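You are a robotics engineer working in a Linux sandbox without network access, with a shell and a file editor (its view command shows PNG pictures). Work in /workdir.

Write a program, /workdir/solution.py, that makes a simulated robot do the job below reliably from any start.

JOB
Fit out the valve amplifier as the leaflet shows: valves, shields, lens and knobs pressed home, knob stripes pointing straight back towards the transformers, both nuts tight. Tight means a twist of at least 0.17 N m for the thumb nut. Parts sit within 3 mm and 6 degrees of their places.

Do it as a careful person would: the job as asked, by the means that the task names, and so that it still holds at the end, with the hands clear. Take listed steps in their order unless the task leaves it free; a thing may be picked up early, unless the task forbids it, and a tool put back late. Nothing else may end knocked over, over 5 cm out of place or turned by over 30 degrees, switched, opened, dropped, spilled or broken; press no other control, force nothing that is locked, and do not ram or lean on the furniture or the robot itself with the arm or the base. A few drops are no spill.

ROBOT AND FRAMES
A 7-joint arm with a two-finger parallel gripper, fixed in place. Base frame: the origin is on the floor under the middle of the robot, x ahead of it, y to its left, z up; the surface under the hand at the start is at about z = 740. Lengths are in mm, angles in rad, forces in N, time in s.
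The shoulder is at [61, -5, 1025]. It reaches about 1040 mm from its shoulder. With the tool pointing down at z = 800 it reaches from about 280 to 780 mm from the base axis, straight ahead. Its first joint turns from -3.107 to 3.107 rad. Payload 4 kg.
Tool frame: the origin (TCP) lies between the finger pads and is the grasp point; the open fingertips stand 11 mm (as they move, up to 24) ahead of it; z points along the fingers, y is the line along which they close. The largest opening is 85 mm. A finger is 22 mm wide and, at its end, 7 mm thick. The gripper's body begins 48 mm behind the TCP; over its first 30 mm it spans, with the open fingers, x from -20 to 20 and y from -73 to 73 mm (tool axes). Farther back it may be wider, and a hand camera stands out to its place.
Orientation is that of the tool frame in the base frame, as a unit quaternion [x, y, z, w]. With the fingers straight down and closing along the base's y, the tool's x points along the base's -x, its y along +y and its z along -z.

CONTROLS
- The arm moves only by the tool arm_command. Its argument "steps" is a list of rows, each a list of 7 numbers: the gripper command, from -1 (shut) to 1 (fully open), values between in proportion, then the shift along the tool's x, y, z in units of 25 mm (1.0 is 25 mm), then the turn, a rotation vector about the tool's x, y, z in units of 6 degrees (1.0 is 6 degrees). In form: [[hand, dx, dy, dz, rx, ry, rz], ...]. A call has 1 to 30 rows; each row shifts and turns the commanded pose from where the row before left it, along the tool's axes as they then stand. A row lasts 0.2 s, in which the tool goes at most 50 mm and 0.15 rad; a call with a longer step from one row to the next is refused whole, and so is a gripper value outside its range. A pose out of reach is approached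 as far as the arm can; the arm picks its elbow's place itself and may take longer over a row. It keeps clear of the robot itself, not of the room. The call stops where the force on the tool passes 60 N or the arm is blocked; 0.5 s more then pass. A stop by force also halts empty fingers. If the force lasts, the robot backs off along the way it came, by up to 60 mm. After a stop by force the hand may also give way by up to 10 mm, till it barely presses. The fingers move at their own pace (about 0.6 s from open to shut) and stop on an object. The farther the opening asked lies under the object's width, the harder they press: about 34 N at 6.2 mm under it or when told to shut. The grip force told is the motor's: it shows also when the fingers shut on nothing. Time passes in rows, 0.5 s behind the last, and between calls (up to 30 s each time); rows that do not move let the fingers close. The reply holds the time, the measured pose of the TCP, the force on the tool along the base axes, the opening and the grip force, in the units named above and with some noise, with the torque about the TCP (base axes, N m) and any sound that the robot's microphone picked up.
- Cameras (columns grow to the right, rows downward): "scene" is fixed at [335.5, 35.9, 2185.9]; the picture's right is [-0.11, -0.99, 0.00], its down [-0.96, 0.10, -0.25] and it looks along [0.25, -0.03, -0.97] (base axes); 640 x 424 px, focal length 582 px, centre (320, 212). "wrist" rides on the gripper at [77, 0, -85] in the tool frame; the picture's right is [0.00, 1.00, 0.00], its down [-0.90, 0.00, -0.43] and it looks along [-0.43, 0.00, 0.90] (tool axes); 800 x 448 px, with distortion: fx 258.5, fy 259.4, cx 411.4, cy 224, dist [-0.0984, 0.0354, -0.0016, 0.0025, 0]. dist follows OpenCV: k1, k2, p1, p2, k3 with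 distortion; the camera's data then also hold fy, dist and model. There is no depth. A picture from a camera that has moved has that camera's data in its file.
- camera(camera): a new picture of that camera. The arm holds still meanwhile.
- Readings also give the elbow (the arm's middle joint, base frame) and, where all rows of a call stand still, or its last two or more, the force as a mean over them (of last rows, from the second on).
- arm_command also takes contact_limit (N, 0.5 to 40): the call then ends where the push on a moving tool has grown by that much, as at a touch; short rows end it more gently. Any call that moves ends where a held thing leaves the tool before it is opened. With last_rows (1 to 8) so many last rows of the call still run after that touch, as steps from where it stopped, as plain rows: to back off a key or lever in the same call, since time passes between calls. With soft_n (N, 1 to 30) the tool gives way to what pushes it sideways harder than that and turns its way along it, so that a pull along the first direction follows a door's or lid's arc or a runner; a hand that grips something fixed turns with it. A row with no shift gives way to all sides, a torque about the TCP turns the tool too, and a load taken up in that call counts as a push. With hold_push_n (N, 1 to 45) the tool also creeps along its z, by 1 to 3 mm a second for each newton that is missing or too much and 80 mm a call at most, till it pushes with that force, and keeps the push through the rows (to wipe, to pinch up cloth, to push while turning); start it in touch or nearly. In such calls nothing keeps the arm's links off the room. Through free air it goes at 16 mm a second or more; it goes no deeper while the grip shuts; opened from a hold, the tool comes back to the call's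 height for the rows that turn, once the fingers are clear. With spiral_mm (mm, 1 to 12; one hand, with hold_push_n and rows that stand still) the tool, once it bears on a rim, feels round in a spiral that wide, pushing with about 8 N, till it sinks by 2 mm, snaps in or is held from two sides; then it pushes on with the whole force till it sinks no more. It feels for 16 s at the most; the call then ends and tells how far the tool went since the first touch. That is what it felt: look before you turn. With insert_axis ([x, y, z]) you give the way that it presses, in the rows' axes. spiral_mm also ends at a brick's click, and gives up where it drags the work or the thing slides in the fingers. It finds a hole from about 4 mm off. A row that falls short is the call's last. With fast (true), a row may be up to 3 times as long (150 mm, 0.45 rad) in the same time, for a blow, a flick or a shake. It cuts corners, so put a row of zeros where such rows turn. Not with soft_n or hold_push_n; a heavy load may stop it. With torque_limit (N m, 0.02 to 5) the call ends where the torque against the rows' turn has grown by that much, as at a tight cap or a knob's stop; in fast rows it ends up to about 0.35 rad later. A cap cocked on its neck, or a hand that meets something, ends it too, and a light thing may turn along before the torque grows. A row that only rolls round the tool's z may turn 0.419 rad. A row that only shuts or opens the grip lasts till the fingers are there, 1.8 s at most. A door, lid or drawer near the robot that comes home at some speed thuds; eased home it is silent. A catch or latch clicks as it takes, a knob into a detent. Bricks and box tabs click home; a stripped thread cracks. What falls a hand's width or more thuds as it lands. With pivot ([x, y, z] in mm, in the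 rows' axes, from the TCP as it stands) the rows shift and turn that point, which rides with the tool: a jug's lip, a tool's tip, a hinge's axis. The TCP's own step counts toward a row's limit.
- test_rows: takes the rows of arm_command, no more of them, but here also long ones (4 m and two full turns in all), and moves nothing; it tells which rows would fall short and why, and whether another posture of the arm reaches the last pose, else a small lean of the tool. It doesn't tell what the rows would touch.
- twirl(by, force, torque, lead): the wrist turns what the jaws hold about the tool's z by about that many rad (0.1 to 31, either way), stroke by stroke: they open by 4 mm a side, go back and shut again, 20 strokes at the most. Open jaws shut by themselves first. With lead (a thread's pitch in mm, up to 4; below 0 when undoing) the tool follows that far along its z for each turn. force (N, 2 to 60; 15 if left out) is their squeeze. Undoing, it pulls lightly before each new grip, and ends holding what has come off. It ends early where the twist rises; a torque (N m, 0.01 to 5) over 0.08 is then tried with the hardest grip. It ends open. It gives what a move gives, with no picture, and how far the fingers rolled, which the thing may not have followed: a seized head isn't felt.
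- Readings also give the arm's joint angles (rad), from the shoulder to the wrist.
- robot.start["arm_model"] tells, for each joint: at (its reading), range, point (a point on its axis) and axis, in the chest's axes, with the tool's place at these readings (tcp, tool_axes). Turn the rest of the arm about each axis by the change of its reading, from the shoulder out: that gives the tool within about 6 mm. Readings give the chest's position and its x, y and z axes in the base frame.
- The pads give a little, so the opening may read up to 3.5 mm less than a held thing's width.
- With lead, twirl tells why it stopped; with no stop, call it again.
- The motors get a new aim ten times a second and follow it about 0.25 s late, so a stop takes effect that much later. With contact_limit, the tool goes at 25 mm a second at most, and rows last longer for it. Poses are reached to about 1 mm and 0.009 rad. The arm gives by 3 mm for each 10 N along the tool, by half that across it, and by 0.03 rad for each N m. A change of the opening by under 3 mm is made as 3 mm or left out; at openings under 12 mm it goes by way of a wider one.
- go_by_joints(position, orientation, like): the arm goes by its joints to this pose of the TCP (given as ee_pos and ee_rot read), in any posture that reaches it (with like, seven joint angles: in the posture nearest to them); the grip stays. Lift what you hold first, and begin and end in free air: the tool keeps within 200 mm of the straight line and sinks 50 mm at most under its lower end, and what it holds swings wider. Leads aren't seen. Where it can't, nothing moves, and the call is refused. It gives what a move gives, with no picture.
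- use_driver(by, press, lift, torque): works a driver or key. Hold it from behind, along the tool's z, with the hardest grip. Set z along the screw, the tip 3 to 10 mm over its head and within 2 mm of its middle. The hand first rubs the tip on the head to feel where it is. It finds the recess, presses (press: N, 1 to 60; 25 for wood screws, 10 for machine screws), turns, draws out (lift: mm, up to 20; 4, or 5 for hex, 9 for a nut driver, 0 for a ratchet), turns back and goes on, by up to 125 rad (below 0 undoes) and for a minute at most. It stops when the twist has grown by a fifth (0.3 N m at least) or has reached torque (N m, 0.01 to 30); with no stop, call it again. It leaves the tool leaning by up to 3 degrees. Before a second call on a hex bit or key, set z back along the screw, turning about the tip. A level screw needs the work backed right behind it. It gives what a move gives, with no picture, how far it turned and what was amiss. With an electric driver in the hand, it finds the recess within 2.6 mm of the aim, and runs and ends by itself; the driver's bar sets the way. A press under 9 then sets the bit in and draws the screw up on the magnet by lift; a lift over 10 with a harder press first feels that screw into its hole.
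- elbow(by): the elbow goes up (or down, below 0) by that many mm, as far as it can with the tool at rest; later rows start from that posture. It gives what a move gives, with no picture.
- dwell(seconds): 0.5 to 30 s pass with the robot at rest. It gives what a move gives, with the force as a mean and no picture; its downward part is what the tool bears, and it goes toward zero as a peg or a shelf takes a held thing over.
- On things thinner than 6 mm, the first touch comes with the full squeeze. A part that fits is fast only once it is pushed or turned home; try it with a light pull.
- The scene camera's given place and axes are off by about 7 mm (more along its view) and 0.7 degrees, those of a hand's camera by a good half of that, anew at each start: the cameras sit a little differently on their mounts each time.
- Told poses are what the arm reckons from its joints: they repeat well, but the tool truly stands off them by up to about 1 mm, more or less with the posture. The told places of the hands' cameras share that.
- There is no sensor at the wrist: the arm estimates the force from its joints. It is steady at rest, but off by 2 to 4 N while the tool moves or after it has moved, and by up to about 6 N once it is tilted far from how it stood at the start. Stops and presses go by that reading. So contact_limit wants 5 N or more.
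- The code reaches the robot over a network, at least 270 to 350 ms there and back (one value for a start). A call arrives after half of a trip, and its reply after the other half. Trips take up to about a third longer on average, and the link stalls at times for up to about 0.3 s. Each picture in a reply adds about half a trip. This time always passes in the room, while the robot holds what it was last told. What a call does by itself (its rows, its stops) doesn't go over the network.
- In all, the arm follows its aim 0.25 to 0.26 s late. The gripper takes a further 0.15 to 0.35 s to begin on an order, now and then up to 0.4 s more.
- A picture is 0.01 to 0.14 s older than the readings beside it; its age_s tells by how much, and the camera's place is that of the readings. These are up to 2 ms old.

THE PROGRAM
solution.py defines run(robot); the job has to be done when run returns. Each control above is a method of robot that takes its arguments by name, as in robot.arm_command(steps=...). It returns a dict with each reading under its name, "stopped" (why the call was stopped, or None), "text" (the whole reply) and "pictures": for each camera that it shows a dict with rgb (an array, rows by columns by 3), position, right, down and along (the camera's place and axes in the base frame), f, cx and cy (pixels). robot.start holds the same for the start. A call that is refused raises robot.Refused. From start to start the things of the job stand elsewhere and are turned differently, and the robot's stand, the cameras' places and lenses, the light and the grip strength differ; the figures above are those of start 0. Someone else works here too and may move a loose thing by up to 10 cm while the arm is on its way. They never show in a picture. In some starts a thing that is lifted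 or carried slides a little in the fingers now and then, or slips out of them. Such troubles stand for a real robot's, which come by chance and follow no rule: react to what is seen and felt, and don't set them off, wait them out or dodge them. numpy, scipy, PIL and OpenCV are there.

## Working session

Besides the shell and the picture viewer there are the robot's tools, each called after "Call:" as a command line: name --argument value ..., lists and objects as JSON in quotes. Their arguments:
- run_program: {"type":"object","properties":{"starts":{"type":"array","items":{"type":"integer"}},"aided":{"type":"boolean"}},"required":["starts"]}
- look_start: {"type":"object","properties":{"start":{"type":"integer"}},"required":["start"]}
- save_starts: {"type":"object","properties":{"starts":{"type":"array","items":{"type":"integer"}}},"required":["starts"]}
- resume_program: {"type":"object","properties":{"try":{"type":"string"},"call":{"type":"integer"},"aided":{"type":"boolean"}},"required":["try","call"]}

Start 0 reads:
time_s: 0.0
ee_pos: [507.7, -56.9, 1066.1]
ee_rot: [0.0, 1.0, 0.0, 0.0]
wrist_force: [0.0, 0.0, 0.0]
torque: [0.0, 0.0, 0.0]
finger_gap: 85.3
grasp_force: 0.1
joint angles: [0.246, 0.361, 0.557, 1.393, -0.19, 1.442, -2.834]
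elbow: [209.0, 30.9, 1417.0]
chest position: [-0.2, -0.0, 1024.8]
chest axes: [[1.0, 0.0004, 0.0], [-0.0004, 1.0, 0.0], [0.0, 0.0, 1.0]]
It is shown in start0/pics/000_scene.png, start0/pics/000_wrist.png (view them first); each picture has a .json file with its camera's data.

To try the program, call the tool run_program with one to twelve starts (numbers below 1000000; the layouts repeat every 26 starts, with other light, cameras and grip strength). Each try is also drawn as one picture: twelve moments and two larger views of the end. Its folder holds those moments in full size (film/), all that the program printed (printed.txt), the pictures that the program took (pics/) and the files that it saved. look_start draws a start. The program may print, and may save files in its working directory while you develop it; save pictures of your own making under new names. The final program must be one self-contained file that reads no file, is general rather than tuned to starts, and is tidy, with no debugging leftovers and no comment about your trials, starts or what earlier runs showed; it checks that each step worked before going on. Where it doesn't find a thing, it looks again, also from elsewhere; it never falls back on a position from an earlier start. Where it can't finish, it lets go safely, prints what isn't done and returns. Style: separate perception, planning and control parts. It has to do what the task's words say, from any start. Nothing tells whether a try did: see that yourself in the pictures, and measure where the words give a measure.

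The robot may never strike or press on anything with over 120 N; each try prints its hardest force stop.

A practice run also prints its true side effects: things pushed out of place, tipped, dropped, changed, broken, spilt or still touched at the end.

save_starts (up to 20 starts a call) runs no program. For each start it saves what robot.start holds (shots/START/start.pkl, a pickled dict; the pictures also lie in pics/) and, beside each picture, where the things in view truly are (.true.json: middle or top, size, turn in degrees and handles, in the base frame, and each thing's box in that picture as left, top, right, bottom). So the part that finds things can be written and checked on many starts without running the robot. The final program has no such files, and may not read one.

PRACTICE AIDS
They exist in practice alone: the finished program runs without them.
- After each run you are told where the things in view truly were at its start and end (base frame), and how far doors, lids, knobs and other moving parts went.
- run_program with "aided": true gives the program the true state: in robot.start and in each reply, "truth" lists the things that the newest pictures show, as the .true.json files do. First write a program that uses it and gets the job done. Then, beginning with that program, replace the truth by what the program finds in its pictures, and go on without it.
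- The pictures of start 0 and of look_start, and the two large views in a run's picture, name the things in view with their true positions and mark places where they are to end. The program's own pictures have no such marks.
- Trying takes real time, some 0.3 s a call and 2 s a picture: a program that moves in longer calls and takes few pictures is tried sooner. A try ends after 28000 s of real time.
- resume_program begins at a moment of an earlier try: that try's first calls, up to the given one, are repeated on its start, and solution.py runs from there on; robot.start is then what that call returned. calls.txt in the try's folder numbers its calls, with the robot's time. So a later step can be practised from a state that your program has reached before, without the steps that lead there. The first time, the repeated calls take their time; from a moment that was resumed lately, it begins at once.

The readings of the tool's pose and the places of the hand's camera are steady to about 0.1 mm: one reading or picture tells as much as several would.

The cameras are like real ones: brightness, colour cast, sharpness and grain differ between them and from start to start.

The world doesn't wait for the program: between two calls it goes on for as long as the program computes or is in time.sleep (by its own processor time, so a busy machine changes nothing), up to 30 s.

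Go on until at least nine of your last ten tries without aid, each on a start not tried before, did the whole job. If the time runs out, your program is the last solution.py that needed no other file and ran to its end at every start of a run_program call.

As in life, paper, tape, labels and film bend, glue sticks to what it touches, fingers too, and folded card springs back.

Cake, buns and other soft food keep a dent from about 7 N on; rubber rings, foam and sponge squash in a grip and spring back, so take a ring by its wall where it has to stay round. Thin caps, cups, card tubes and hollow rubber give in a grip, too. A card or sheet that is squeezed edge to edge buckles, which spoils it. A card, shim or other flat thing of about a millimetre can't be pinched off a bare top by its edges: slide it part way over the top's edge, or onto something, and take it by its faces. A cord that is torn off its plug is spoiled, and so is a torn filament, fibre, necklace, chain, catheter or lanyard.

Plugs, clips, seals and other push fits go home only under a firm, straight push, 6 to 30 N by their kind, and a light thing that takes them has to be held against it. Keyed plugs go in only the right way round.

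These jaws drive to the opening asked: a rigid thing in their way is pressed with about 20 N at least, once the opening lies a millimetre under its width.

```bash
cd /workdir; ls -laR . | head -50; cat start0/pics/*.json; nproc; python3 -c "import numpy, scipy, cv2, PIL; print(numpy.__version__, scipy.__version__, cv2.__version__, PIL.__version__)"; python3 --version
```

```text
.:
total 16
drwxr-xr-x  4 agent agent 4096 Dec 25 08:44 .
drwxr-xr-x 22 root  root  4096 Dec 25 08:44 ..
drwxr-xr-x  2 agent agent 4096 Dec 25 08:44 pics
drwxr-xr-x  3 agent agent 4096 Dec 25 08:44 start0

./pics:
total 8
drwxr-xr-x 2 agent agent 4096 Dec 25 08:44 .
drwxr-xr-x 4 agent agent 4096 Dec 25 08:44 ..

./start0:
total 12
drwxr-xr-x 3 agent agent 4096 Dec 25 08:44 .
drwxr-xr-x 4 agent agent 4096 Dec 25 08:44 ..
drwxr-xr-x 2 agent agent 4096 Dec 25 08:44 pics

./start0/pics:
total 1036
drwxr-xr-x 2 agent agent   4096 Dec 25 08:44 .
drwxr-xr-x 3 agent agent   4096 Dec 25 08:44 ..
-rw-r--r-- 1 agent agent    194 Jan  1  1970 000_scene.json
-rw-r--r-- 1 agent agent 487570 Jan  1  1970 000_scene.png
-rw-r--r-- 1 agent agent    271 Jan  1  1970 000_wrist.json
-rw-r--r-- 1 agent agent 550603 Jan  1  1970 000_wrist.png
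{"position": [335.5, 35.9, 2185.9], "right": [-0.1079, -0.9942, 0.0], "down": [-0.9633, 0.1046, -0.247], "along": [0.2456, -0.0267, -0.969], "f": 582.5, "cx": 320.0, "cy": 212.0, "age_s": 0.101}{"position": [430.8, -56.8, 1150.5], "right": [-0.001, 1.0, 0.0004], "down": [0.9027, 0.0007, 0.4302], "along": [0.4302, 0.0008, -0.9027], "f": 258.5, "cx": 411.4, "cy": 224.0, "fy": 259.4, "dist": [-0.0984, 0.0354, -0.0016, 0.0025, 0], "model": "radial", "age_s": 0.034}2
2.3.5 1.16.1 4.12.0 12.3.0
Python 3.13.15
```

View /workdir/start0/pics/000_scene.png

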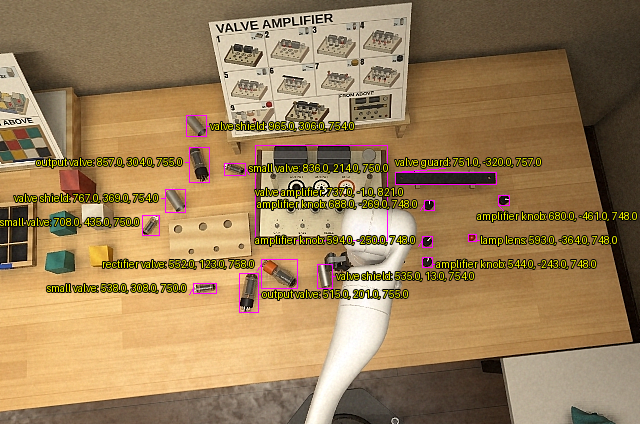

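View /workdir/start0/pics/000_wrist.png

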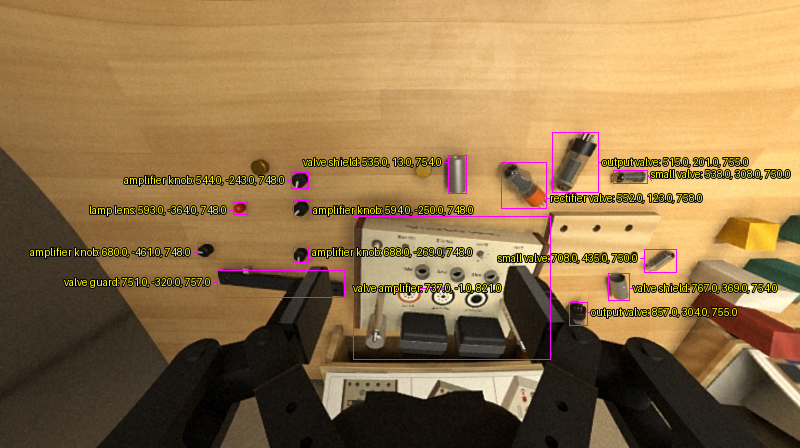

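Call:
save_starts --starts '[0,1,2,3,4,5,6,7,8,9,10,11,12]'

```text
shots/0: start.pkl, pics/000_scene.true.json, pics/000_wrist.true.json
shots/1: start.pkl, pics/000_scene.true.json, pics/000_wrist.true.json
shots/2: start.pkl, pics/000_scene.true.json, pics/000_wrist.true.json
shots/3: start.pkl, pics/000_scene.true.json, pics/000_wrist.true.json
shots/4: start.pkl, pics/000_scene.true.json, pics/000_wrist.true.json
shots/5: start.pkl, pics/000_scene.true.json, pics/000_wrist.true.json
shots/6: start.pkl, pics/000_scene.true.json, pics/000_wrist.true.json
shots/7: start.pkl, pics/000_scene.true.json, pics/000_wrist.true.json
shots/8: start.pkl, pics/000_scene.true.json, pics/000_wrist.true.json
shots/9: start.pkl, pics/000_scene.true.json, pics/000_wrist.true.json
shots/10: start.pkl, pics/000_scene.true.json, pics/000_wrist.true.json
shots/11: start.pkl, pics/000_scene.true.json, pics/000_wrist.true.json
shots/12: start.pkl, pics/000_scene.true.json, pics/000_wrist.true.json
```

Call:
look_start --start 1

```text
time_s: 0.0
ee_pos: [458.6, 33.1, 1044.6]
ee_rot: [0.0, 1.0, 0.0, 0.0]
wrist_force: [0.0, 0.0, 0.0]
torque: [0.0, 0.0, 0.0]
finger_gap: 85.3
grasp_force: 0.1
joint angles: [-0.679, 0.424, -1.108, 1.574, 0.384, 1.382, 2.674]
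elbow: [184.9, -111.8, 1410.0]
chest position: [0.1, 0.0, 1024.9]
chest axes: [[1.0, 0.0004, 0.0], [-0.0004, 1.0, 0.0], [0.0, 0.0, 1.0]]
pictures: runs/002_start1/pics/000_scene.png, runs/002_start1/pics/000_wrist.png
```

```bash
cd /workdir; ls -R shots/0 runs; cat shots/0/pics/000_scene.true.json; echo; cat shots/0/pics/000_wrist.true.json; python3 -c "
import pickle
d=pickle.load(open('shots/0/start.pkl','rb'))
for k,v in d.items():
    if k=='pictures':
        for c,p in v.items(): print(c,{a:(b if a!='rgb' else b.shape) for a,b in p.items()})
    else: print(k,v)
"
```

```text
runs:
002_start1

runs/002_start1:
pics

runs/002_start1/pics:
000_scene.json
000_scene.png
000_wrist.json
000_wrist.png

shots/0:
pics
start.pkl

shots/0/pics:
000_scene.json
000_scene.png
000_scene.true.json
000_wrist.json
000_wrist.png
000_wrist.true.json
{"time_s": 0.0, "things": [{"name": "valve amplifier", "centre": [737.0, -1.0, 821.0], "size": [324.0, 224.0, 162.0], "yaw": -96.0, "tilt": 0, "foot_top_z": [740.0, 902.0], "box": [255, 145, 387, 240]}, {"name": "valve guard", "centre": [751.0, -320.0, 757.0], "size": [254.0, 30.0, 6.0], "yaw": -96.0, "tilt": 0, "foot_top_z": [754.0, 760.0], "box": [395, 172, 496, 184]}, {"name": "small valve", "centre": [708.0, 435.0, 750.0], "size": [20.0, 20.0, 55.0], "yaw": -129.0, "tilt": 90, "foot_top_z": [740.0, 760.0], "box": [142, 215, 159, 235]}, {"name": "small valve", "centre": [538.0, 308.0, 750.0], "size": [20.0, 20.0, 55.0], "yaw": 1.0, "tilt": 90, "foot_top_z": [740.0, 760.0], "box": [193, 283, 216, 293]}, {"name": "small valve", "centre": [836.0, 214.0, 750.0], "size": [20.0, 20.0, 55.0], "yaw": -26.0, "tilt": 90, "foot_top_z": [740.0, 760.0], "box": [224, 163, 245, 175]}, {"name": "output valve", "centre": [857.0, 304.0, 755.0], "size":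 [33.0, 32.0, 95.0], "yaw": 104.0, "tilt": 92, "foot_top_z": [735.0, 776.0], "box": [189, 147, 209, 182]}, {"name": "output valve", "centre": [515.0, 201.0, 755.0], "size": [33.0, 32.0, 95.0], "yaw": 75.0, "tilt": 92, "foot_top_z": [735.0, 776.0], "box": [239, 273, 258, 312]}, {"name": "rectifier valve", "centre": [552.0, 123.0, 758.0], "size": [39.0, 38.0, 99.0], "yaw": -41.0, "tilt": 85, "foot_top_z": [735.0, 781.0], "box": [261, 259, 297, 288]}, {"name": "valve shield", "centre": [767.0, 369.0, 754.0], "size": [28.0, 28.0, 54.0], "yaw": 29.0, "tilt": 90, "foot_top_z": [740.0, 768.0], "box": [165, 189, 185, 212]}, {"name": "valve shield", "centre": [965.0, 306.0, 754.0], "size": [28.0, 28.0, 54.0], "yaw": 34.0, "tilt": 90, "foot_top_z": [740.0, 768.0], "box": [186, 115, 206, 136]}, {"name": "valve shield", "centre": [535.0, 13.0, 754.0], "size": [28.0, 28.0, 54.0], "yaw": -174.0, "tilt": 90, "foot_top_z": [740.0, 768.0], "box": [317, 264, 332, 288]}, {"name": "amplifier knob", "centre": [688.0, -269.0, 748.0], "size": [23.0, 23.0, 17.0], "yaw": -102.0, "tilt": 0, "foot_top_z": [740.0, 757.0], "box": [424, 200, 434, 210]}, {"name": "amplifier knob", "centre": [594.0, -250.0, 748.0], "size": [23.0, 23.0, 17.0], "yaw": -140.0, "tilt": 0, "foot_top_z": [740.0, 757.0], "box": [422, 236, 432, 247]}, {"name": "amplifier knob", "centre": [544.0, -243.0, 748.0], "size": [23.0, 23.0, 17.0], "yaw": -112.0, "tilt": 0, "foot_top_z": [740.0, 757.0], "box": [422, 257, 432, 267]}, {"name": "amplifier knob", "centre": [680.0, -461.0, 748.0], "size": [23.0, 23.0, 17.0], "yaw": 164.0, "tilt": 0, "foot_top_z": [740.0, 757.0], "box": [498, 195, 509, 205]}, {"name": "lamp lens", "centre": [593.0, -364.0, 748.0], "size": [17.0, 17.0, 16.0], "yaw": -134.0, "tilt": 0, "foot_top_z": [740.0, 756.0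], "box": [468, 234, 476, 241]}]}
{"time_s": 0.0, "things": [{"name": "valve amplifier", "centre": [737.0, -1.0, 821.0], "size": [324.0, 224.0, 162.0], "yaw": -96.0, "tilt": 0, "foot_top_z": [740.0, 902.0], "box": [353, 216, 550, 359]}, {"name": "valve guard", "centre": [751.0, -320.0, 757.0], "size": [254.0, 30.0, 6.0], "yaw": -96.0, "tilt": 0, "foot_top_z": [754.0, 760.0], "box": [217, 270, 344, 297]}, {"name": "small valve", "centre": [708.0, 435.0, 750.0], "size": [20.0, 20.0, 55.0], "yaw": -129.0, "tilt": 90, "foot_top_z": [740.0, 760.0], "box": [644, 249, 676, 272]}, {"name": "small valve", "centre": [538.0, 308.0, 750.0], "size": [20.0, 20.0, 55.0], "yaw": 1.0, "tilt": 90, "foot_top_z": [740.0, 760.0], "box": [613, 170, 647, 183]}, {"name": "small valve", "centre": [836.0, 214.0, 750.0], "size": [20.0, 20.0, 55.0], "yaw": -26.0, "tilt": 90, "foot_top_z": [740.0, 760.0]}, {"name": "output valve", "centre": [857.0, 304.0, 755.0], "size": [33.0, 32.0, 95.0], "yaw": 104.0, "tilt": 92, "foot_top_z": [735.0, 776.0], "box": [569, 302, 587, 325]}, {"name": "output valve", "centre": [515.0, 201.0, 755.0], "size": [33.0, 32.0, 95.0], "yaw": 75.0, "tilt": 92, "foot_top_z": [735.0, 776.0], "box": [552, 132, 598, 192]}, {"name": "rectifier valve", "centre": [552.0, 123.0, 758.0], "size": [39.0, 38.0, 99.0], "yaw": -41.0, "tilt": 85, "foot_top_z": [735.0, 781.0], "box": [501, 162, 546, 208]}, {"name": "valve shield", "centre": [767.0, 369.0, 754.0], "size": [28.0, 28.0, 54.0], "yaw": 29.0, "tilt": 90, "foot_top_z": [740.0, 768.0], "box": [608, 273, 629, 300]}, {"name": "valve shield", "centre": [965.0, 306.0, 754.0], "size": [28.0, 28.0, 54.0], "yaw": 34.0, "tilt": 90, "foot_top_z": [740.0, 768.0]}, {"name": "valve shield", "centre": [535.0, 13.0, 754.0], "size": [28.0, 28.0, 54.0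], "yaw": -174.0, "tilt": 90, "foot_top_z": [740.0, 768.0], "box": [448, 155, 466, 193]}, {"name": "amplifier knob", "centre": [688.0, -269.0, 748.0], "size": [23.0, 23.0, 17.0], "yaw": -102.0, "tilt": 0, "foot_top_z": [740.0, 757.0], "box": [293, 247, 308, 262]}, {"name": "amplifier knob", "centre": [594.0, -250.0, 748.0], "size": [23.0, 23.0, 17.0], "yaw": -140.0, "tilt": 0, "foot_top_z": [740.0, 757.0], "box": [293, 200, 309, 217]}, {"name": "amplifier knob", "centre": [544.0, -243.0, 748.0], "size": [23.0, 23.0, 17.0], "yaw": -112.0, "tilt": 0, "foot_top_z": [740.0, 757.0], "box": [291, 172, 308, 188]}, {"name": "amplifier knob", "centre": [680.0, -461.0, 748.0], "size": [23.0, 23.0, 17.0], "yaw": 164.0, "tilt": 0, "foot_top_z": [740.0, 757.0], "box": [197, 243, 215, 257]}, {"name": "lamp lens", "centre": [593.0, -364.0, 748.0], "size": [17.0, 17.0, 16.0], "yaw": -134.0, "tilt": 0, "foot_top_z": [740.0, 756.0], "box": [233, 202, 247, 214]}]}stopped None
text time_s: 0.0
ee_pos: [507.7, -56.9, 1066.1]
ee_rot: [0.0, 1.0, 0.0, 0.0]
wrist_force: [0.0, 0.0, 0.0]
torque: [0.0, 0.0, 0.0]
finger_gap: 85.3
grasp_force: 0.1
joint angles: [0.246, 0.361, 0.557, 1.393, -0.19, 1.442, -2.834]
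elbow: [209.0, 30.9, 1417.0]
chest position: [-0.2, -0.0, 1024.8]
chest axes: [[1.0, 0.0004, 0.0], [-0.0004, 1.0, 0.0], [0.0, 0.0, 1.0]]
time_s 0.0
ee_pos [507.7, -56.9, 1066.1]
ee_rot [0.0, 1.0, 0.0, 0.0]
wrist_force [0.0, 0.0, 0.0]
torque [0.0, 0.0, 0.0]
finger_gap 85.3
grasp_force 0.1
joint angles [0.246, 0.361, 0.557, 1.393, -0.19, 1.442, -2.834]
elbow [209.0, 30.9, 1417.0]
chest position [-0.2, -0.0, 1024.8]
chest axes [[1.0, 0.0004, 0.0], [-0.0004, 1.0, 0.0], [0.0, 0.0, 1.0]]
scene {'position': array([ 335.5,   35.9, 2185.9]), 'right': array([-0.1079, -0.9942,  0.    ]), 'down': array([-0.9633,  0.1046, -0.247 ]), 'along': array([ 0.2456, -0.0267, -0.969 ]), 'f': 582.5, 'cx': 320.0, 'cy': 212.0, 'age_s': 0.101, 'rgb': (424, 640, 3)}
wrist {'position': array([ 430.8,  -56.8, 1150.5]), 'right': array([-1.e-03,  1.e+00,  4.e-04]), 'down': array([9.027e-01, 7.000e-04, 4.302e-01]), 'along': array([ 4.302e-01,  8.000e-04, -9.027e-01]), 'f': 258.5, 'cx': 411.4, 'cy': 224.0, 'fy': 259.4, 'dist': array([-0.0984,  0.0354, -0.0016,  0.0025,  0.    ]), 'model': 'radial', 'age_s': 0.034, 'rgb': (448, 800, 3)}
arm_model {'at': [0.24574, 0.36111, 0.55728, 1.39225, -0.18954, 1.44147, -2.83511], 'range': [[-3.05433, 3.05433], [-2.19911, 2.19911], [-3.05433, 3.05433], [0.03491, 2.53073], [-3.05433, 3.05433], [-2.04204, 2.04204], [-3.05433, 3.05433]], 'point': [[60.0, 0.0, -128.4], [61.3, -5.2, 0.0], [135.0, 6.7, 196.8], [208.8, 30.8, 392.4], [407.6, -25.6, 364.3], [507.8, -57.2, 350.7], [507.8, -57.0, 183.2]], 'axis': [[0.0, 0.0, 1.0], [-0.2432, 0.97, 0.0], [-0.3428, -0.086, -0.9355], [0.2734, 0.9436, -0.1869], [-0.9453, 0.2995, 0.1291], [0.302, 0.9533, -0.0001], [0.0002, 0.0001, 1.0]], 'slides': [False, False, False, False, False, False, False], 'tcp': [507.8, -57.0, 41.2], 'tool_axes':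 [[-1.0, 0.0003, 0.0002], [0.0003, 1.0, -0.0001], [-0.0002, -0.0001, -1.0]]}
```

View /workdir/runs/002_start1/pics/000_scene.png

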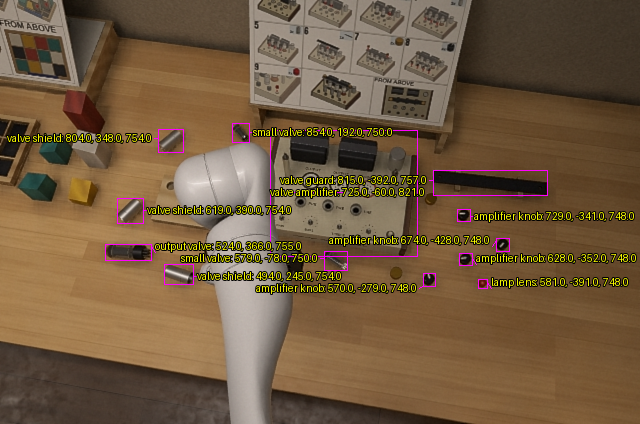

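View /workdir/runs/002_start1/pics/000_wrist.png

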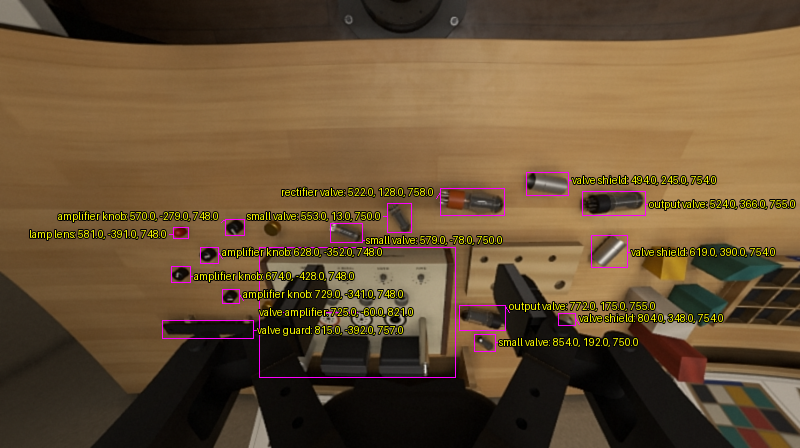

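```bash
cd /workdir; mkdir -p tmp; python3 -c "
import pickle, cv2, numpy as np
ims=[]
for s in range(12):
    d=pickle.load(open(f'shots/{s}/start.pkl','rb'))
    ims.append(d['pictures']['scene']['rgb'][:,:,::-1])
    print(s, d['ee_pos'], d['pictures']['scene']['position'], d['pictures']['scene']['f'], d['pictures']['wrist']['f'], d['pictures']['wrist']['dist'], d['chest position'])
cv2.imwrite('tmp/a.png', np.vstack([np.hstack(ims[i*3:i*3+3]) for i in range(4)]))
cv2.imwrite('tmp/b.png', cv2.resize(ims[0][0:140,200:420],None,fx=6,fy=6,interpolation=cv2.INTER_CUBIC))
"
```

```text
0 [507.7, -56.9, 1066.1] [ 335.5   35.9 2185.9] 582.5 258.5 [-0.0984  0.0354 -0.0016  0.0025  0.    ] [-0.2, -0.0, 1024.8]
1 [458.6, 33.1, 1044.6] [ 222.5 -113.7 1886.6] 551.8 258.5 [-0.0984  0.0354 -0.0016  0.0025  0.    ] [0.1, 0.0, 1024.9]
2 [459.1, -17.3, 1043.6] [ 311.9 -656.1 1671. ] 487.0 258.5 [-0.0984  0.0354 -0.0016  0.0025  0.    ] [0.1, -0.3, 1024.7]
3 [477.3, -197.3, 1066.5] [  13.4 -771.5 1248.7] 577.9 258.5 [-0.0984  0.0354 -0.0016  0.0025  0.    ] [-0.1, 0.1, 1024.9]
4 [516.6, -168.3, 1033.3] [ 104.6  479.7 1595. ] 468.5 258.5 [-0.0984  0.0354 -0.0016  0.0025  0.    ] [-0.1, 0.1, 1024.7]
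5 [456.9, 51.6, 1066.5] [ 348.6 -198.7 1921.4] 467.1 258.5 [-0.0984  0.0354 -0.0016  0.0025  0.    ] [-0.0, 0.0, 1024.8]
6 [448.9, -176.6, 1067.5] [ 289.6  -67.6 1931.4] 473.6 258.5 [-0.0984  0.0354 -0.0016  0.0025  0.    ] [0.1, -0.1, 1024.7]
7 [372.2, 302.5, 1046.1] [ 334.8   13.4 1925.7] 471.8 258.5 [-0.0984  0.0354 -0.0016  0.0025  0.    ] [0.1, -0.0, 1024.8]
8 [441.1, 63.2, 1043.6] [ 406.8  -40.2 1959.1] 481.0 258.5 [-0.0984  0.0354 -0.0016  0.0025  0.    ] [-0.1, 0.0, 1024.8]
9 [464.9, 16.3, 1068.5] [ 339.9 -378.3 1857.4] 482.0 258.5 [-0.0984  0.0354 -0.0016  0.0025  0.    ] [-0.1, -0.0, 1024.7]
10 [455.2, -66.5, 1067.9] [ 401.4 -149.9 1960.9] 523.3 258.5 [-0.0984  0.0354 -0.0016  0.0025  0.    ] [-0.1, 0.1, 1024.7]
11 [276.5, -351.3, 1061.6] [  86.8  513.6 1973.9] 582.5 258.5 [-0.0984  0.0354 -0.0016  0.0025  0.    ] [-0.1, -0.0, 1024.9]
```

View /workdir/tmp/a.png

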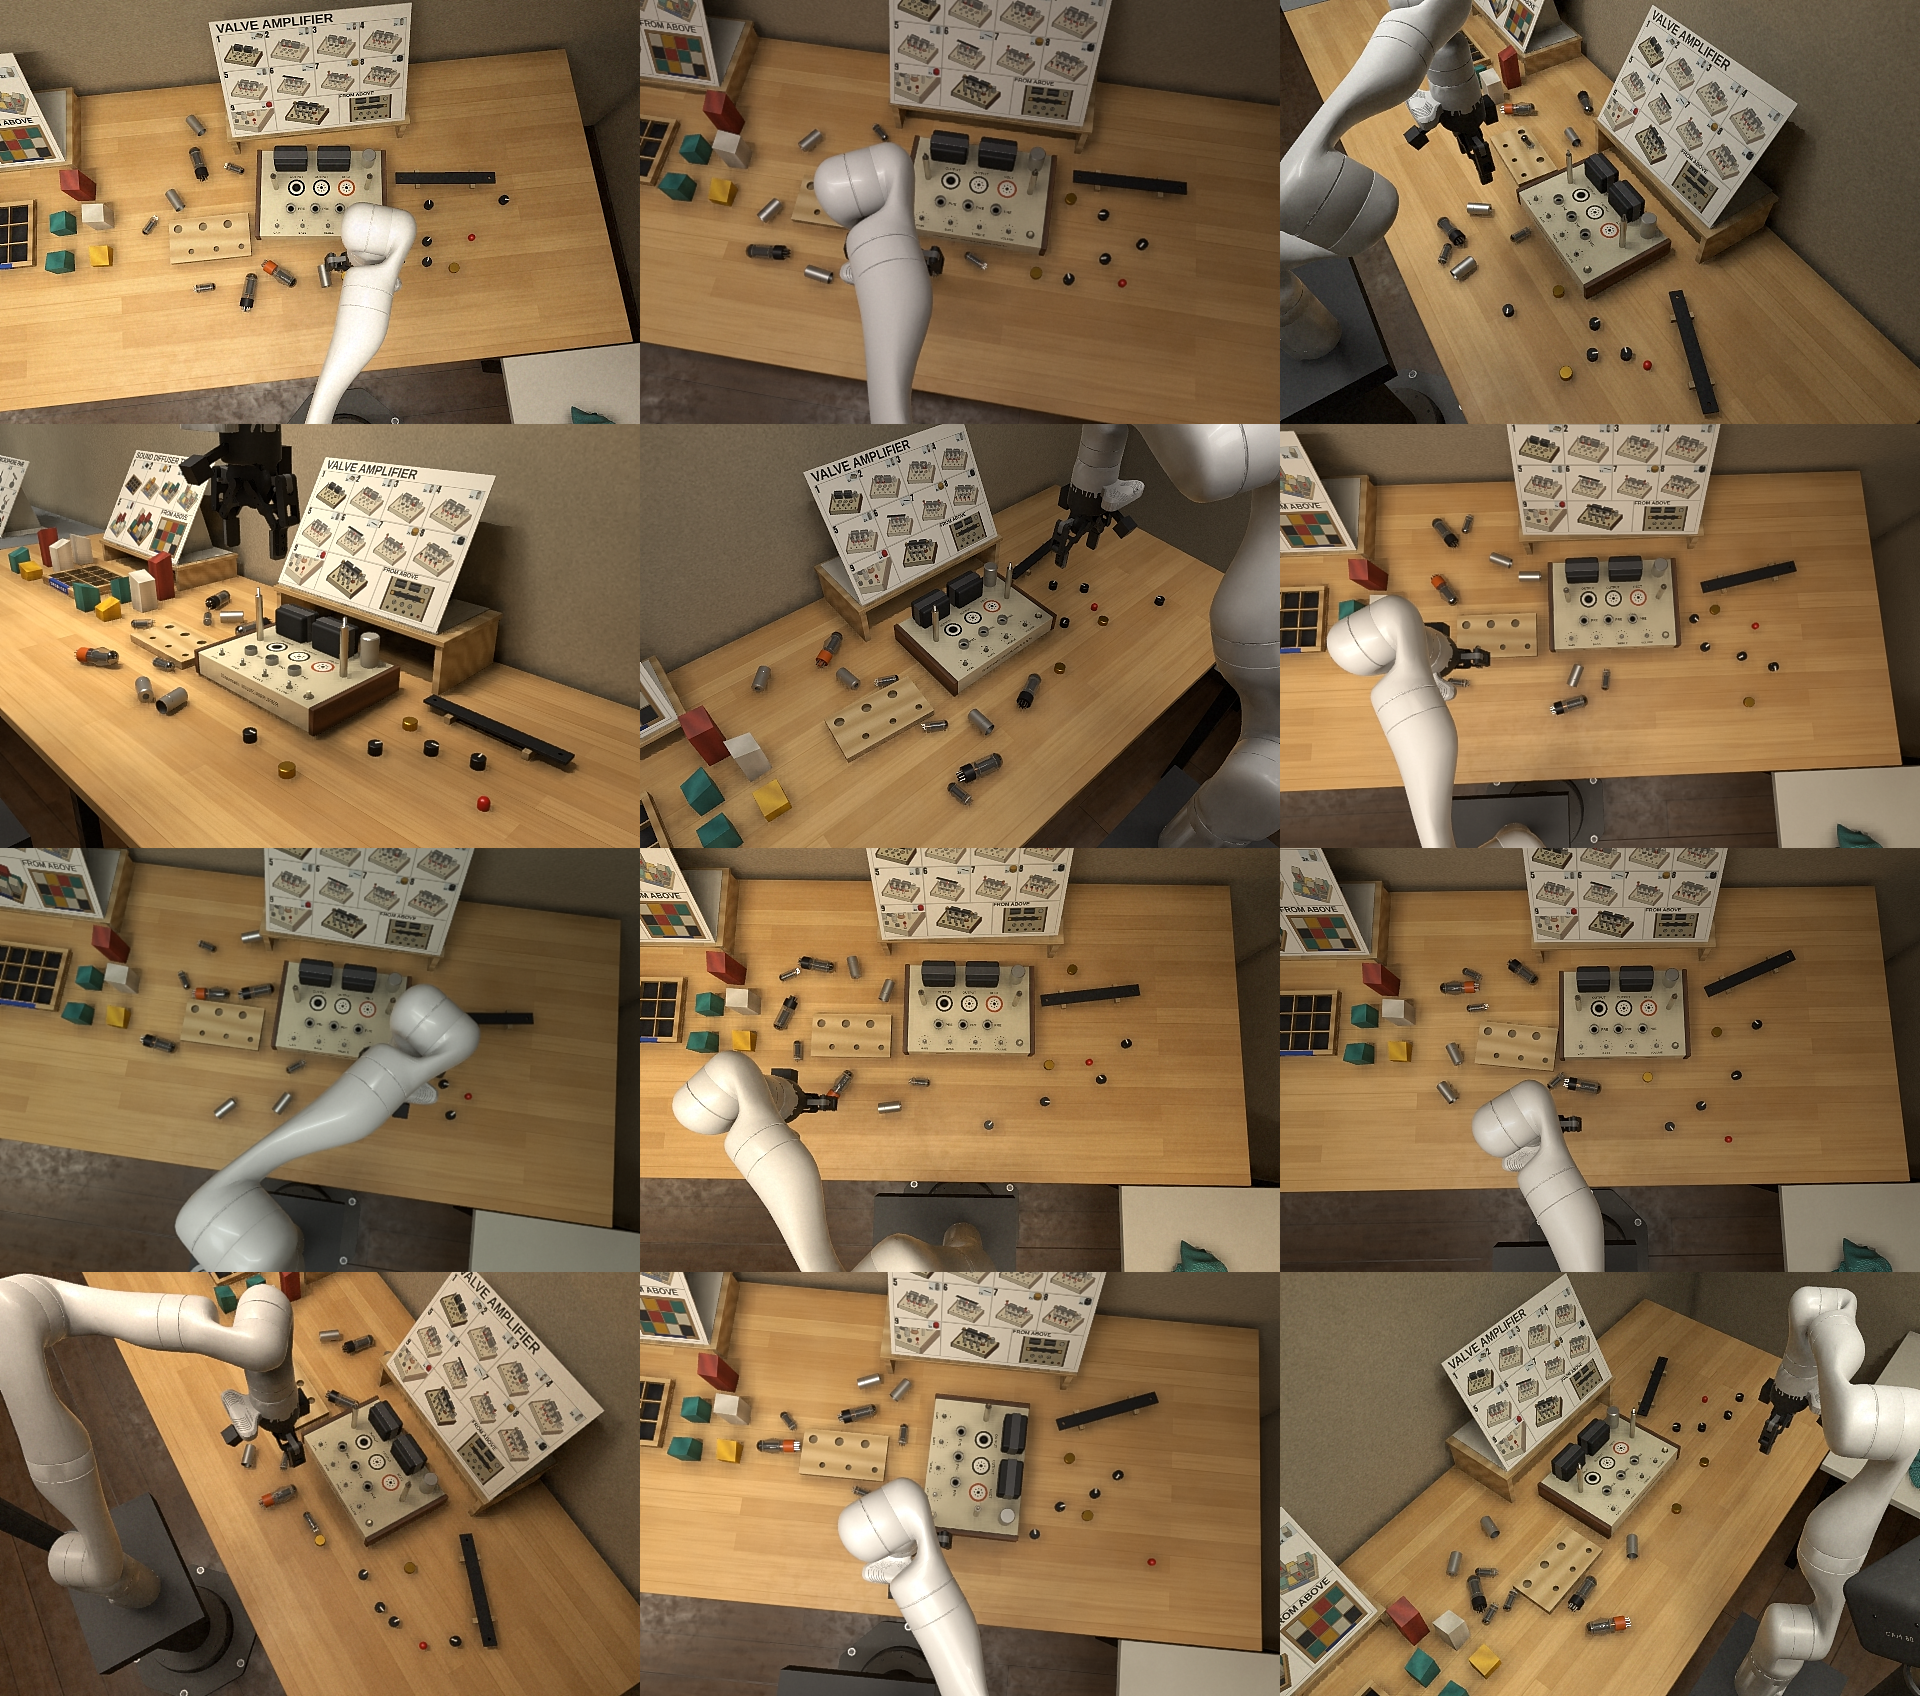

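View /workdir/tmp/b.png

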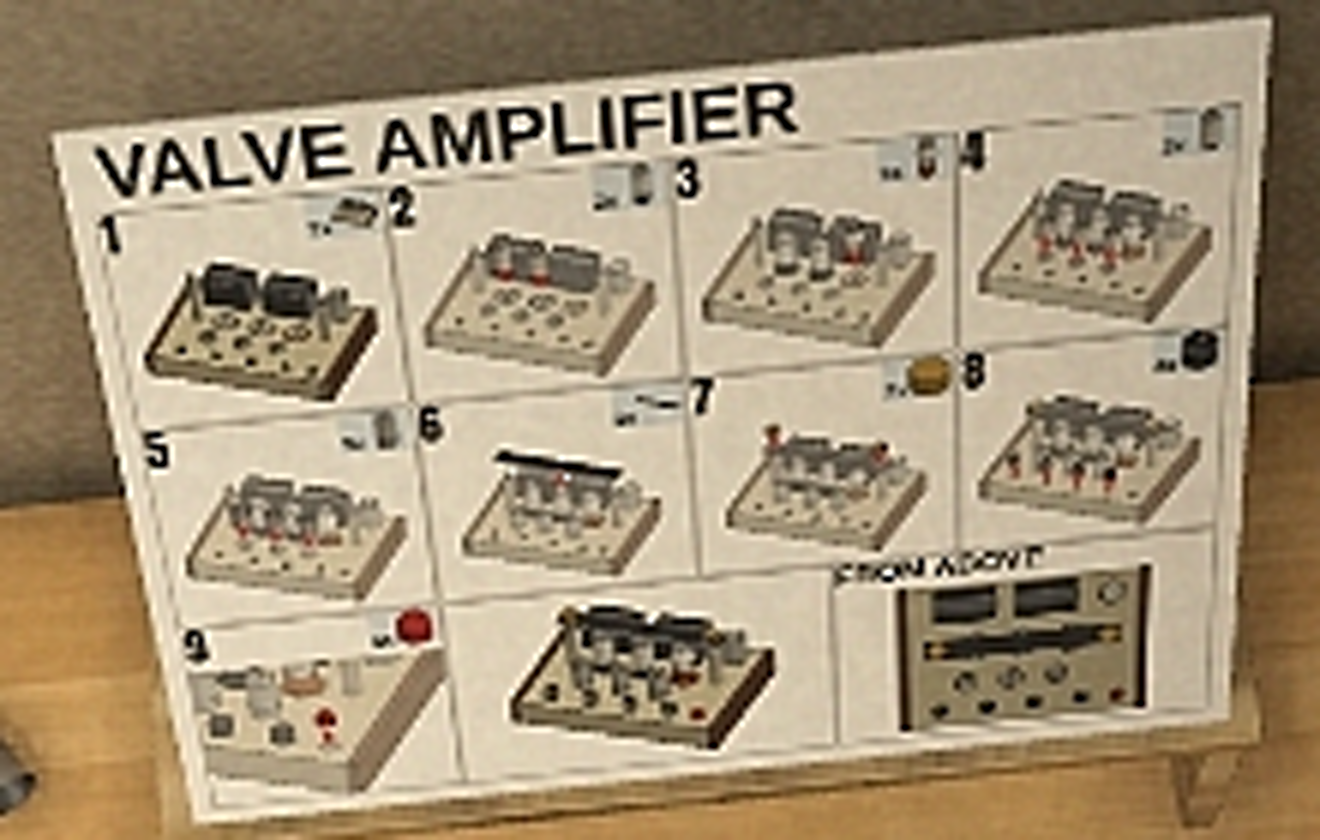

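Call:
save_starts --starts '[13,14,15,16,17,18,19,20,21,22,23,24,25]'

```text
shots/13: start.pkl, pics/000_scene.true.json, pics/000_wrist.true.json
shots/14: start.pkl, pics/000_scene.true.json, pics/000_wrist.true.json
shots/15: start.pkl, pics/000_scene.true.json, pics/000_wrist.true.json
shots/16: start.pkl, pics/000_scene.true.json, pics/000_wrist.true.json
shots/17: start.pkl, pics/000_scene.true.json, pics/000_wrist.true.json
shots/18: start.pkl, pics/000_scene.true.json, pics/000_wrist.true.json
shots/19: start.pkl, pics/000_scene.true.json, pics/000_wrist.true.json
shots/20: start.pkl, pics/000_scene.true.json, pics/000_wrist.true.json
shots/21: start.pkl, pics/000_scene.true.json, pics/000_wrist.true.json
shots/22: start.pkl, pics/000_scene.true.json, pics/000_wrist.true.json
shots/23: start.pkl, pics/000_scene.true.json, pics/000_wrist.true.json
shots/24: start.pkl, pics/000_scene.true.json, pics/000_wrist.true.json
shots/25: start.pkl, pics/000_scene.true.json, pics/000_wrist.true.json
```

```bash
cd /workdir; python3 -c "
import pickle, cv2, numpy as np, json
ims=[]
for s in range(26):
    d=pickle.load(open(f'shots/{s}/start.pkl','rb'))
    im=d['pictures']['scene']['rgb'][:,:,::-1].copy()
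    cv2.putText(im,str(s),(5,415),0,1,(255,255,255),2)
    ims.append(im)
    T={}
    for c in ('scene','wrist'):
        for t in json.load(open(f'shots/{s}/pics/000_{c}.true.json'))['things']:
            T[(t['name'],tuple(t['centre']))]=t
    print(s, d['ee_pos'], d['ee_rot'], len(T), [(t['name'][6:],t['centre'],t['yaw']) for t in T.values() if t['name'] in ('valve amplifier','valve guard')], set(t['name'] for t in T.values())-{'valve amplifier','valve guard','small valve','output valve','rectifier valve','valve shield','amplifier knob','lamp lens'})
ims.append(ims[0]*0)
cv2.imwrite('tmp/a.png', np.vstack([np.hstack(ims[i*3:i*3+3]) for i in range(4,9)]))
"
```

```text
0 [507.7, -56.9, 1066.1] [0.0, 1.0, 0.0, 0.0] 16 [('amplifier', [737.0, -1.0, 821.0], -96.0), ('guard', [751.0, -320.0, 757.0], -96.0)] set()
1 [458.6, 33.1, 1044.6] [0.0, 1.0, 0.0, 0.0] 16 [('amplifier', [725.0, -60.0, 821.0], -90.0), ('guard', [815.0, -392.0, 757.0], -88.0)] set()
2 [459.1, -17.3, 1043.6] [-0.001, 1.0, -0.001, 0.0] 16 [('amplifier', [675.0, -60.0, 821.0], -90.0), ('guard', [681.0, -428.0, 757.0], -113.0)] set()
3 [477.3, -197.3, 1066.5] [0.0, 1.0, 0.0, 0.0] 16 [('amplifier', [675.0, -60.0, 821.0], -90.0), ('guard', [778.0, -416.0, 757.0], -92.0)] set()
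4 [516.6, -168.3, 1033.3] [0.0, 1.0, 0.0, 0.0] 16 [('amplifier', [675.0, -60.0, 821.0], -90.0), ('guard', [784.0, -393.0, 757.0], -81.0)] set()
5 [456.9, 51.6, 1066.5] [-0.001, 1.0, 0.0, 0.0] 16 [('amplifier', [625.0, -260.0, 821.0], -90.0), ('guard', [691.0, -616.0, 757.0], -79.0)] set()
6 [448.9, -176.6, 1067.5] [-0.001, 1.0, -0.001, 0.001] 16 [('amplifier', [625.0, -60.0, 821.0], -90.0), ('guard', [663.0, -413.0, 757.0], -82.0)] set()
7 [372.2, 302.5, 1046.1] [0.0, 1.0, 0.0, 0.0] 16 [('amplifier', [625.0, -10.0, 821.0], -90.0), ('guard', [672.0, -320.0, 757.0], -83.0)] set()
8 [441.1, 63.2, 1043.6] [0.001, 1.0, 0.001, 0.001] 16 [('amplifier', [725.0, -110.0, 821.0], -90.0), ('guard', [836.0, -444.0, 757.0], -67.0)] set()
9 [464.9, 16.3, 1068.5] [-0.001, 1.0, 0.0, 0.001] 16 [('amplifier', [675.0, -10.0, 821.0], -90.0), ('guard', [734.0, -377.0, 757.0], -113.0)] set()
10 [455.2, -66.5, 1067.9] [0.0, 1.0, 0.0, 0.001] 16 [('amplifier', [656.0, -175.0, 821.0], 179.0), ('guard', [828.0, -480.0, 757.0], -68.0)] set()
11 [276.5, -351.3, 1061.6] [-0.001, 1.0, -0.001, 0.0] 16 [('amplifier', [625.0, -260.0, 821.0], -90.0), ('guard', [719.0, -603.0, 757.0], -71.0)] set()
12 [312.1, -337.6, 1011.4] [0.0, 1.0, 0.0, 0.0] 16 [('amplifier', [470.0, -484.0, 821.0], -135.0), ('guard', [288.0, -810.0, 757.0], -118.0)] {'thumb nut'}
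13 [442.5, -124.1, 1105.3] [0.0, 1.0, 0.0, 0.0] 16 [('amplifier', [499.0, -55.0, 821.0], 177.0), ('guard', [693.0, -358.0, 757.0], -120.0)] set()
14 [368.7, 274.6, 1111.2] [0.0, 1.0, 0.001, 0.0] 16 [('amplifier', [675.0, -10.0, 821.0], -90.0), ('guard', [736.0, -338.0, 757.0], -107.0)] set()
15 [450.2, -92.4, 1044.6] [-0.002, 1.0, -0.001, -0.001] 16 [('amplifier', [675.0, -160.0, 821.0], -90.0), ('guard', [711.0, -492.0, 757.0], -94.0)] set()
16 [441.8, -316.8, 1049.8] [-0.001, 1.0, 0.0, 0.0] 16 [('amplifier', [625.0, -360.0, 821.0], -90.0), ('guard', [695.0, -689.0, 757.0], -116.0)] set()
17 [448.7, 100.5, 1042.9] [-0.001, 1.0, 0.0, 0.0] 16 [('amplifier', [675.0, -110.0, 821.0], -90.0), ('guard', [718.0, -422.0, 757.0], -86.0)] set()
18 [424.8, 95.7, 1103.6] [0.0, 1.0, 0.001, 0.0] 16 [('amplifier', [625.0, -160.0, 821.0], -90.0), ('guard', [682.0, -478.0, 757.0], -85.0)] set()
19 [508.3, -192.9, 1028.2] [-0.001, 1.0, 0.0, 0.001] 16 [('amplifier', [725.0, 40.0, 821.0], -90.0), ('guard', [774.0, -288.0, 757.0], -87.0)] set()
20 [374.9, 266.3, 1092.3] [0.0, 1.0, 0.0, 0.0] 16 [('amplifier', [625.0, -10.0, 821.0], -90.0), ('guard', [764.0, -344.0, 757.0], -82.0)] set()
21 [435.5, 260.9, 1052.1] [-0.001, 1.0, 0.0, 0.0] 16 [('amplifier', [725.0, -10.0, 821.0], -90.0), ('guard', [783.0, -322.0, 757.0], -88.0)] set()
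22 [408.5, 180.5, 1022.0] [0.0, 1.0, 0.0, 0.0] 16 [('amplifier', [675.0, -60.0, 821.0], -90.0), ('guard', [761.0, -416.0, 757.0], -82.0)] set()
23 [543.8, -21.3, 1008.1] [-0.001, 1.0, 0.0, 0.002] 16 [('amplifier', [704.0, 5.0, 821.0], 6.0), ('guard', [777.0, -268.0, 757.0], -113.0)] {'thumb nut'}
24 [196.7, -415.6, 1059.5] [0.0, 1.0, -0.001, 0.0] 16 [('amplifier', [625.0, -260.0, 821.0], -90.0), ('guard', [708.0, -596.0, 757.0], -97.0)] set()
25 [396.3, 233.6, 1117.3] [0.0, 1.0, 0.0, 0.0] 16 [('amplifier', [526.0, -32.0, 821.0], 10.0), ('guard', [652.0, -347.0, 757.0], -79.0)] set()
```

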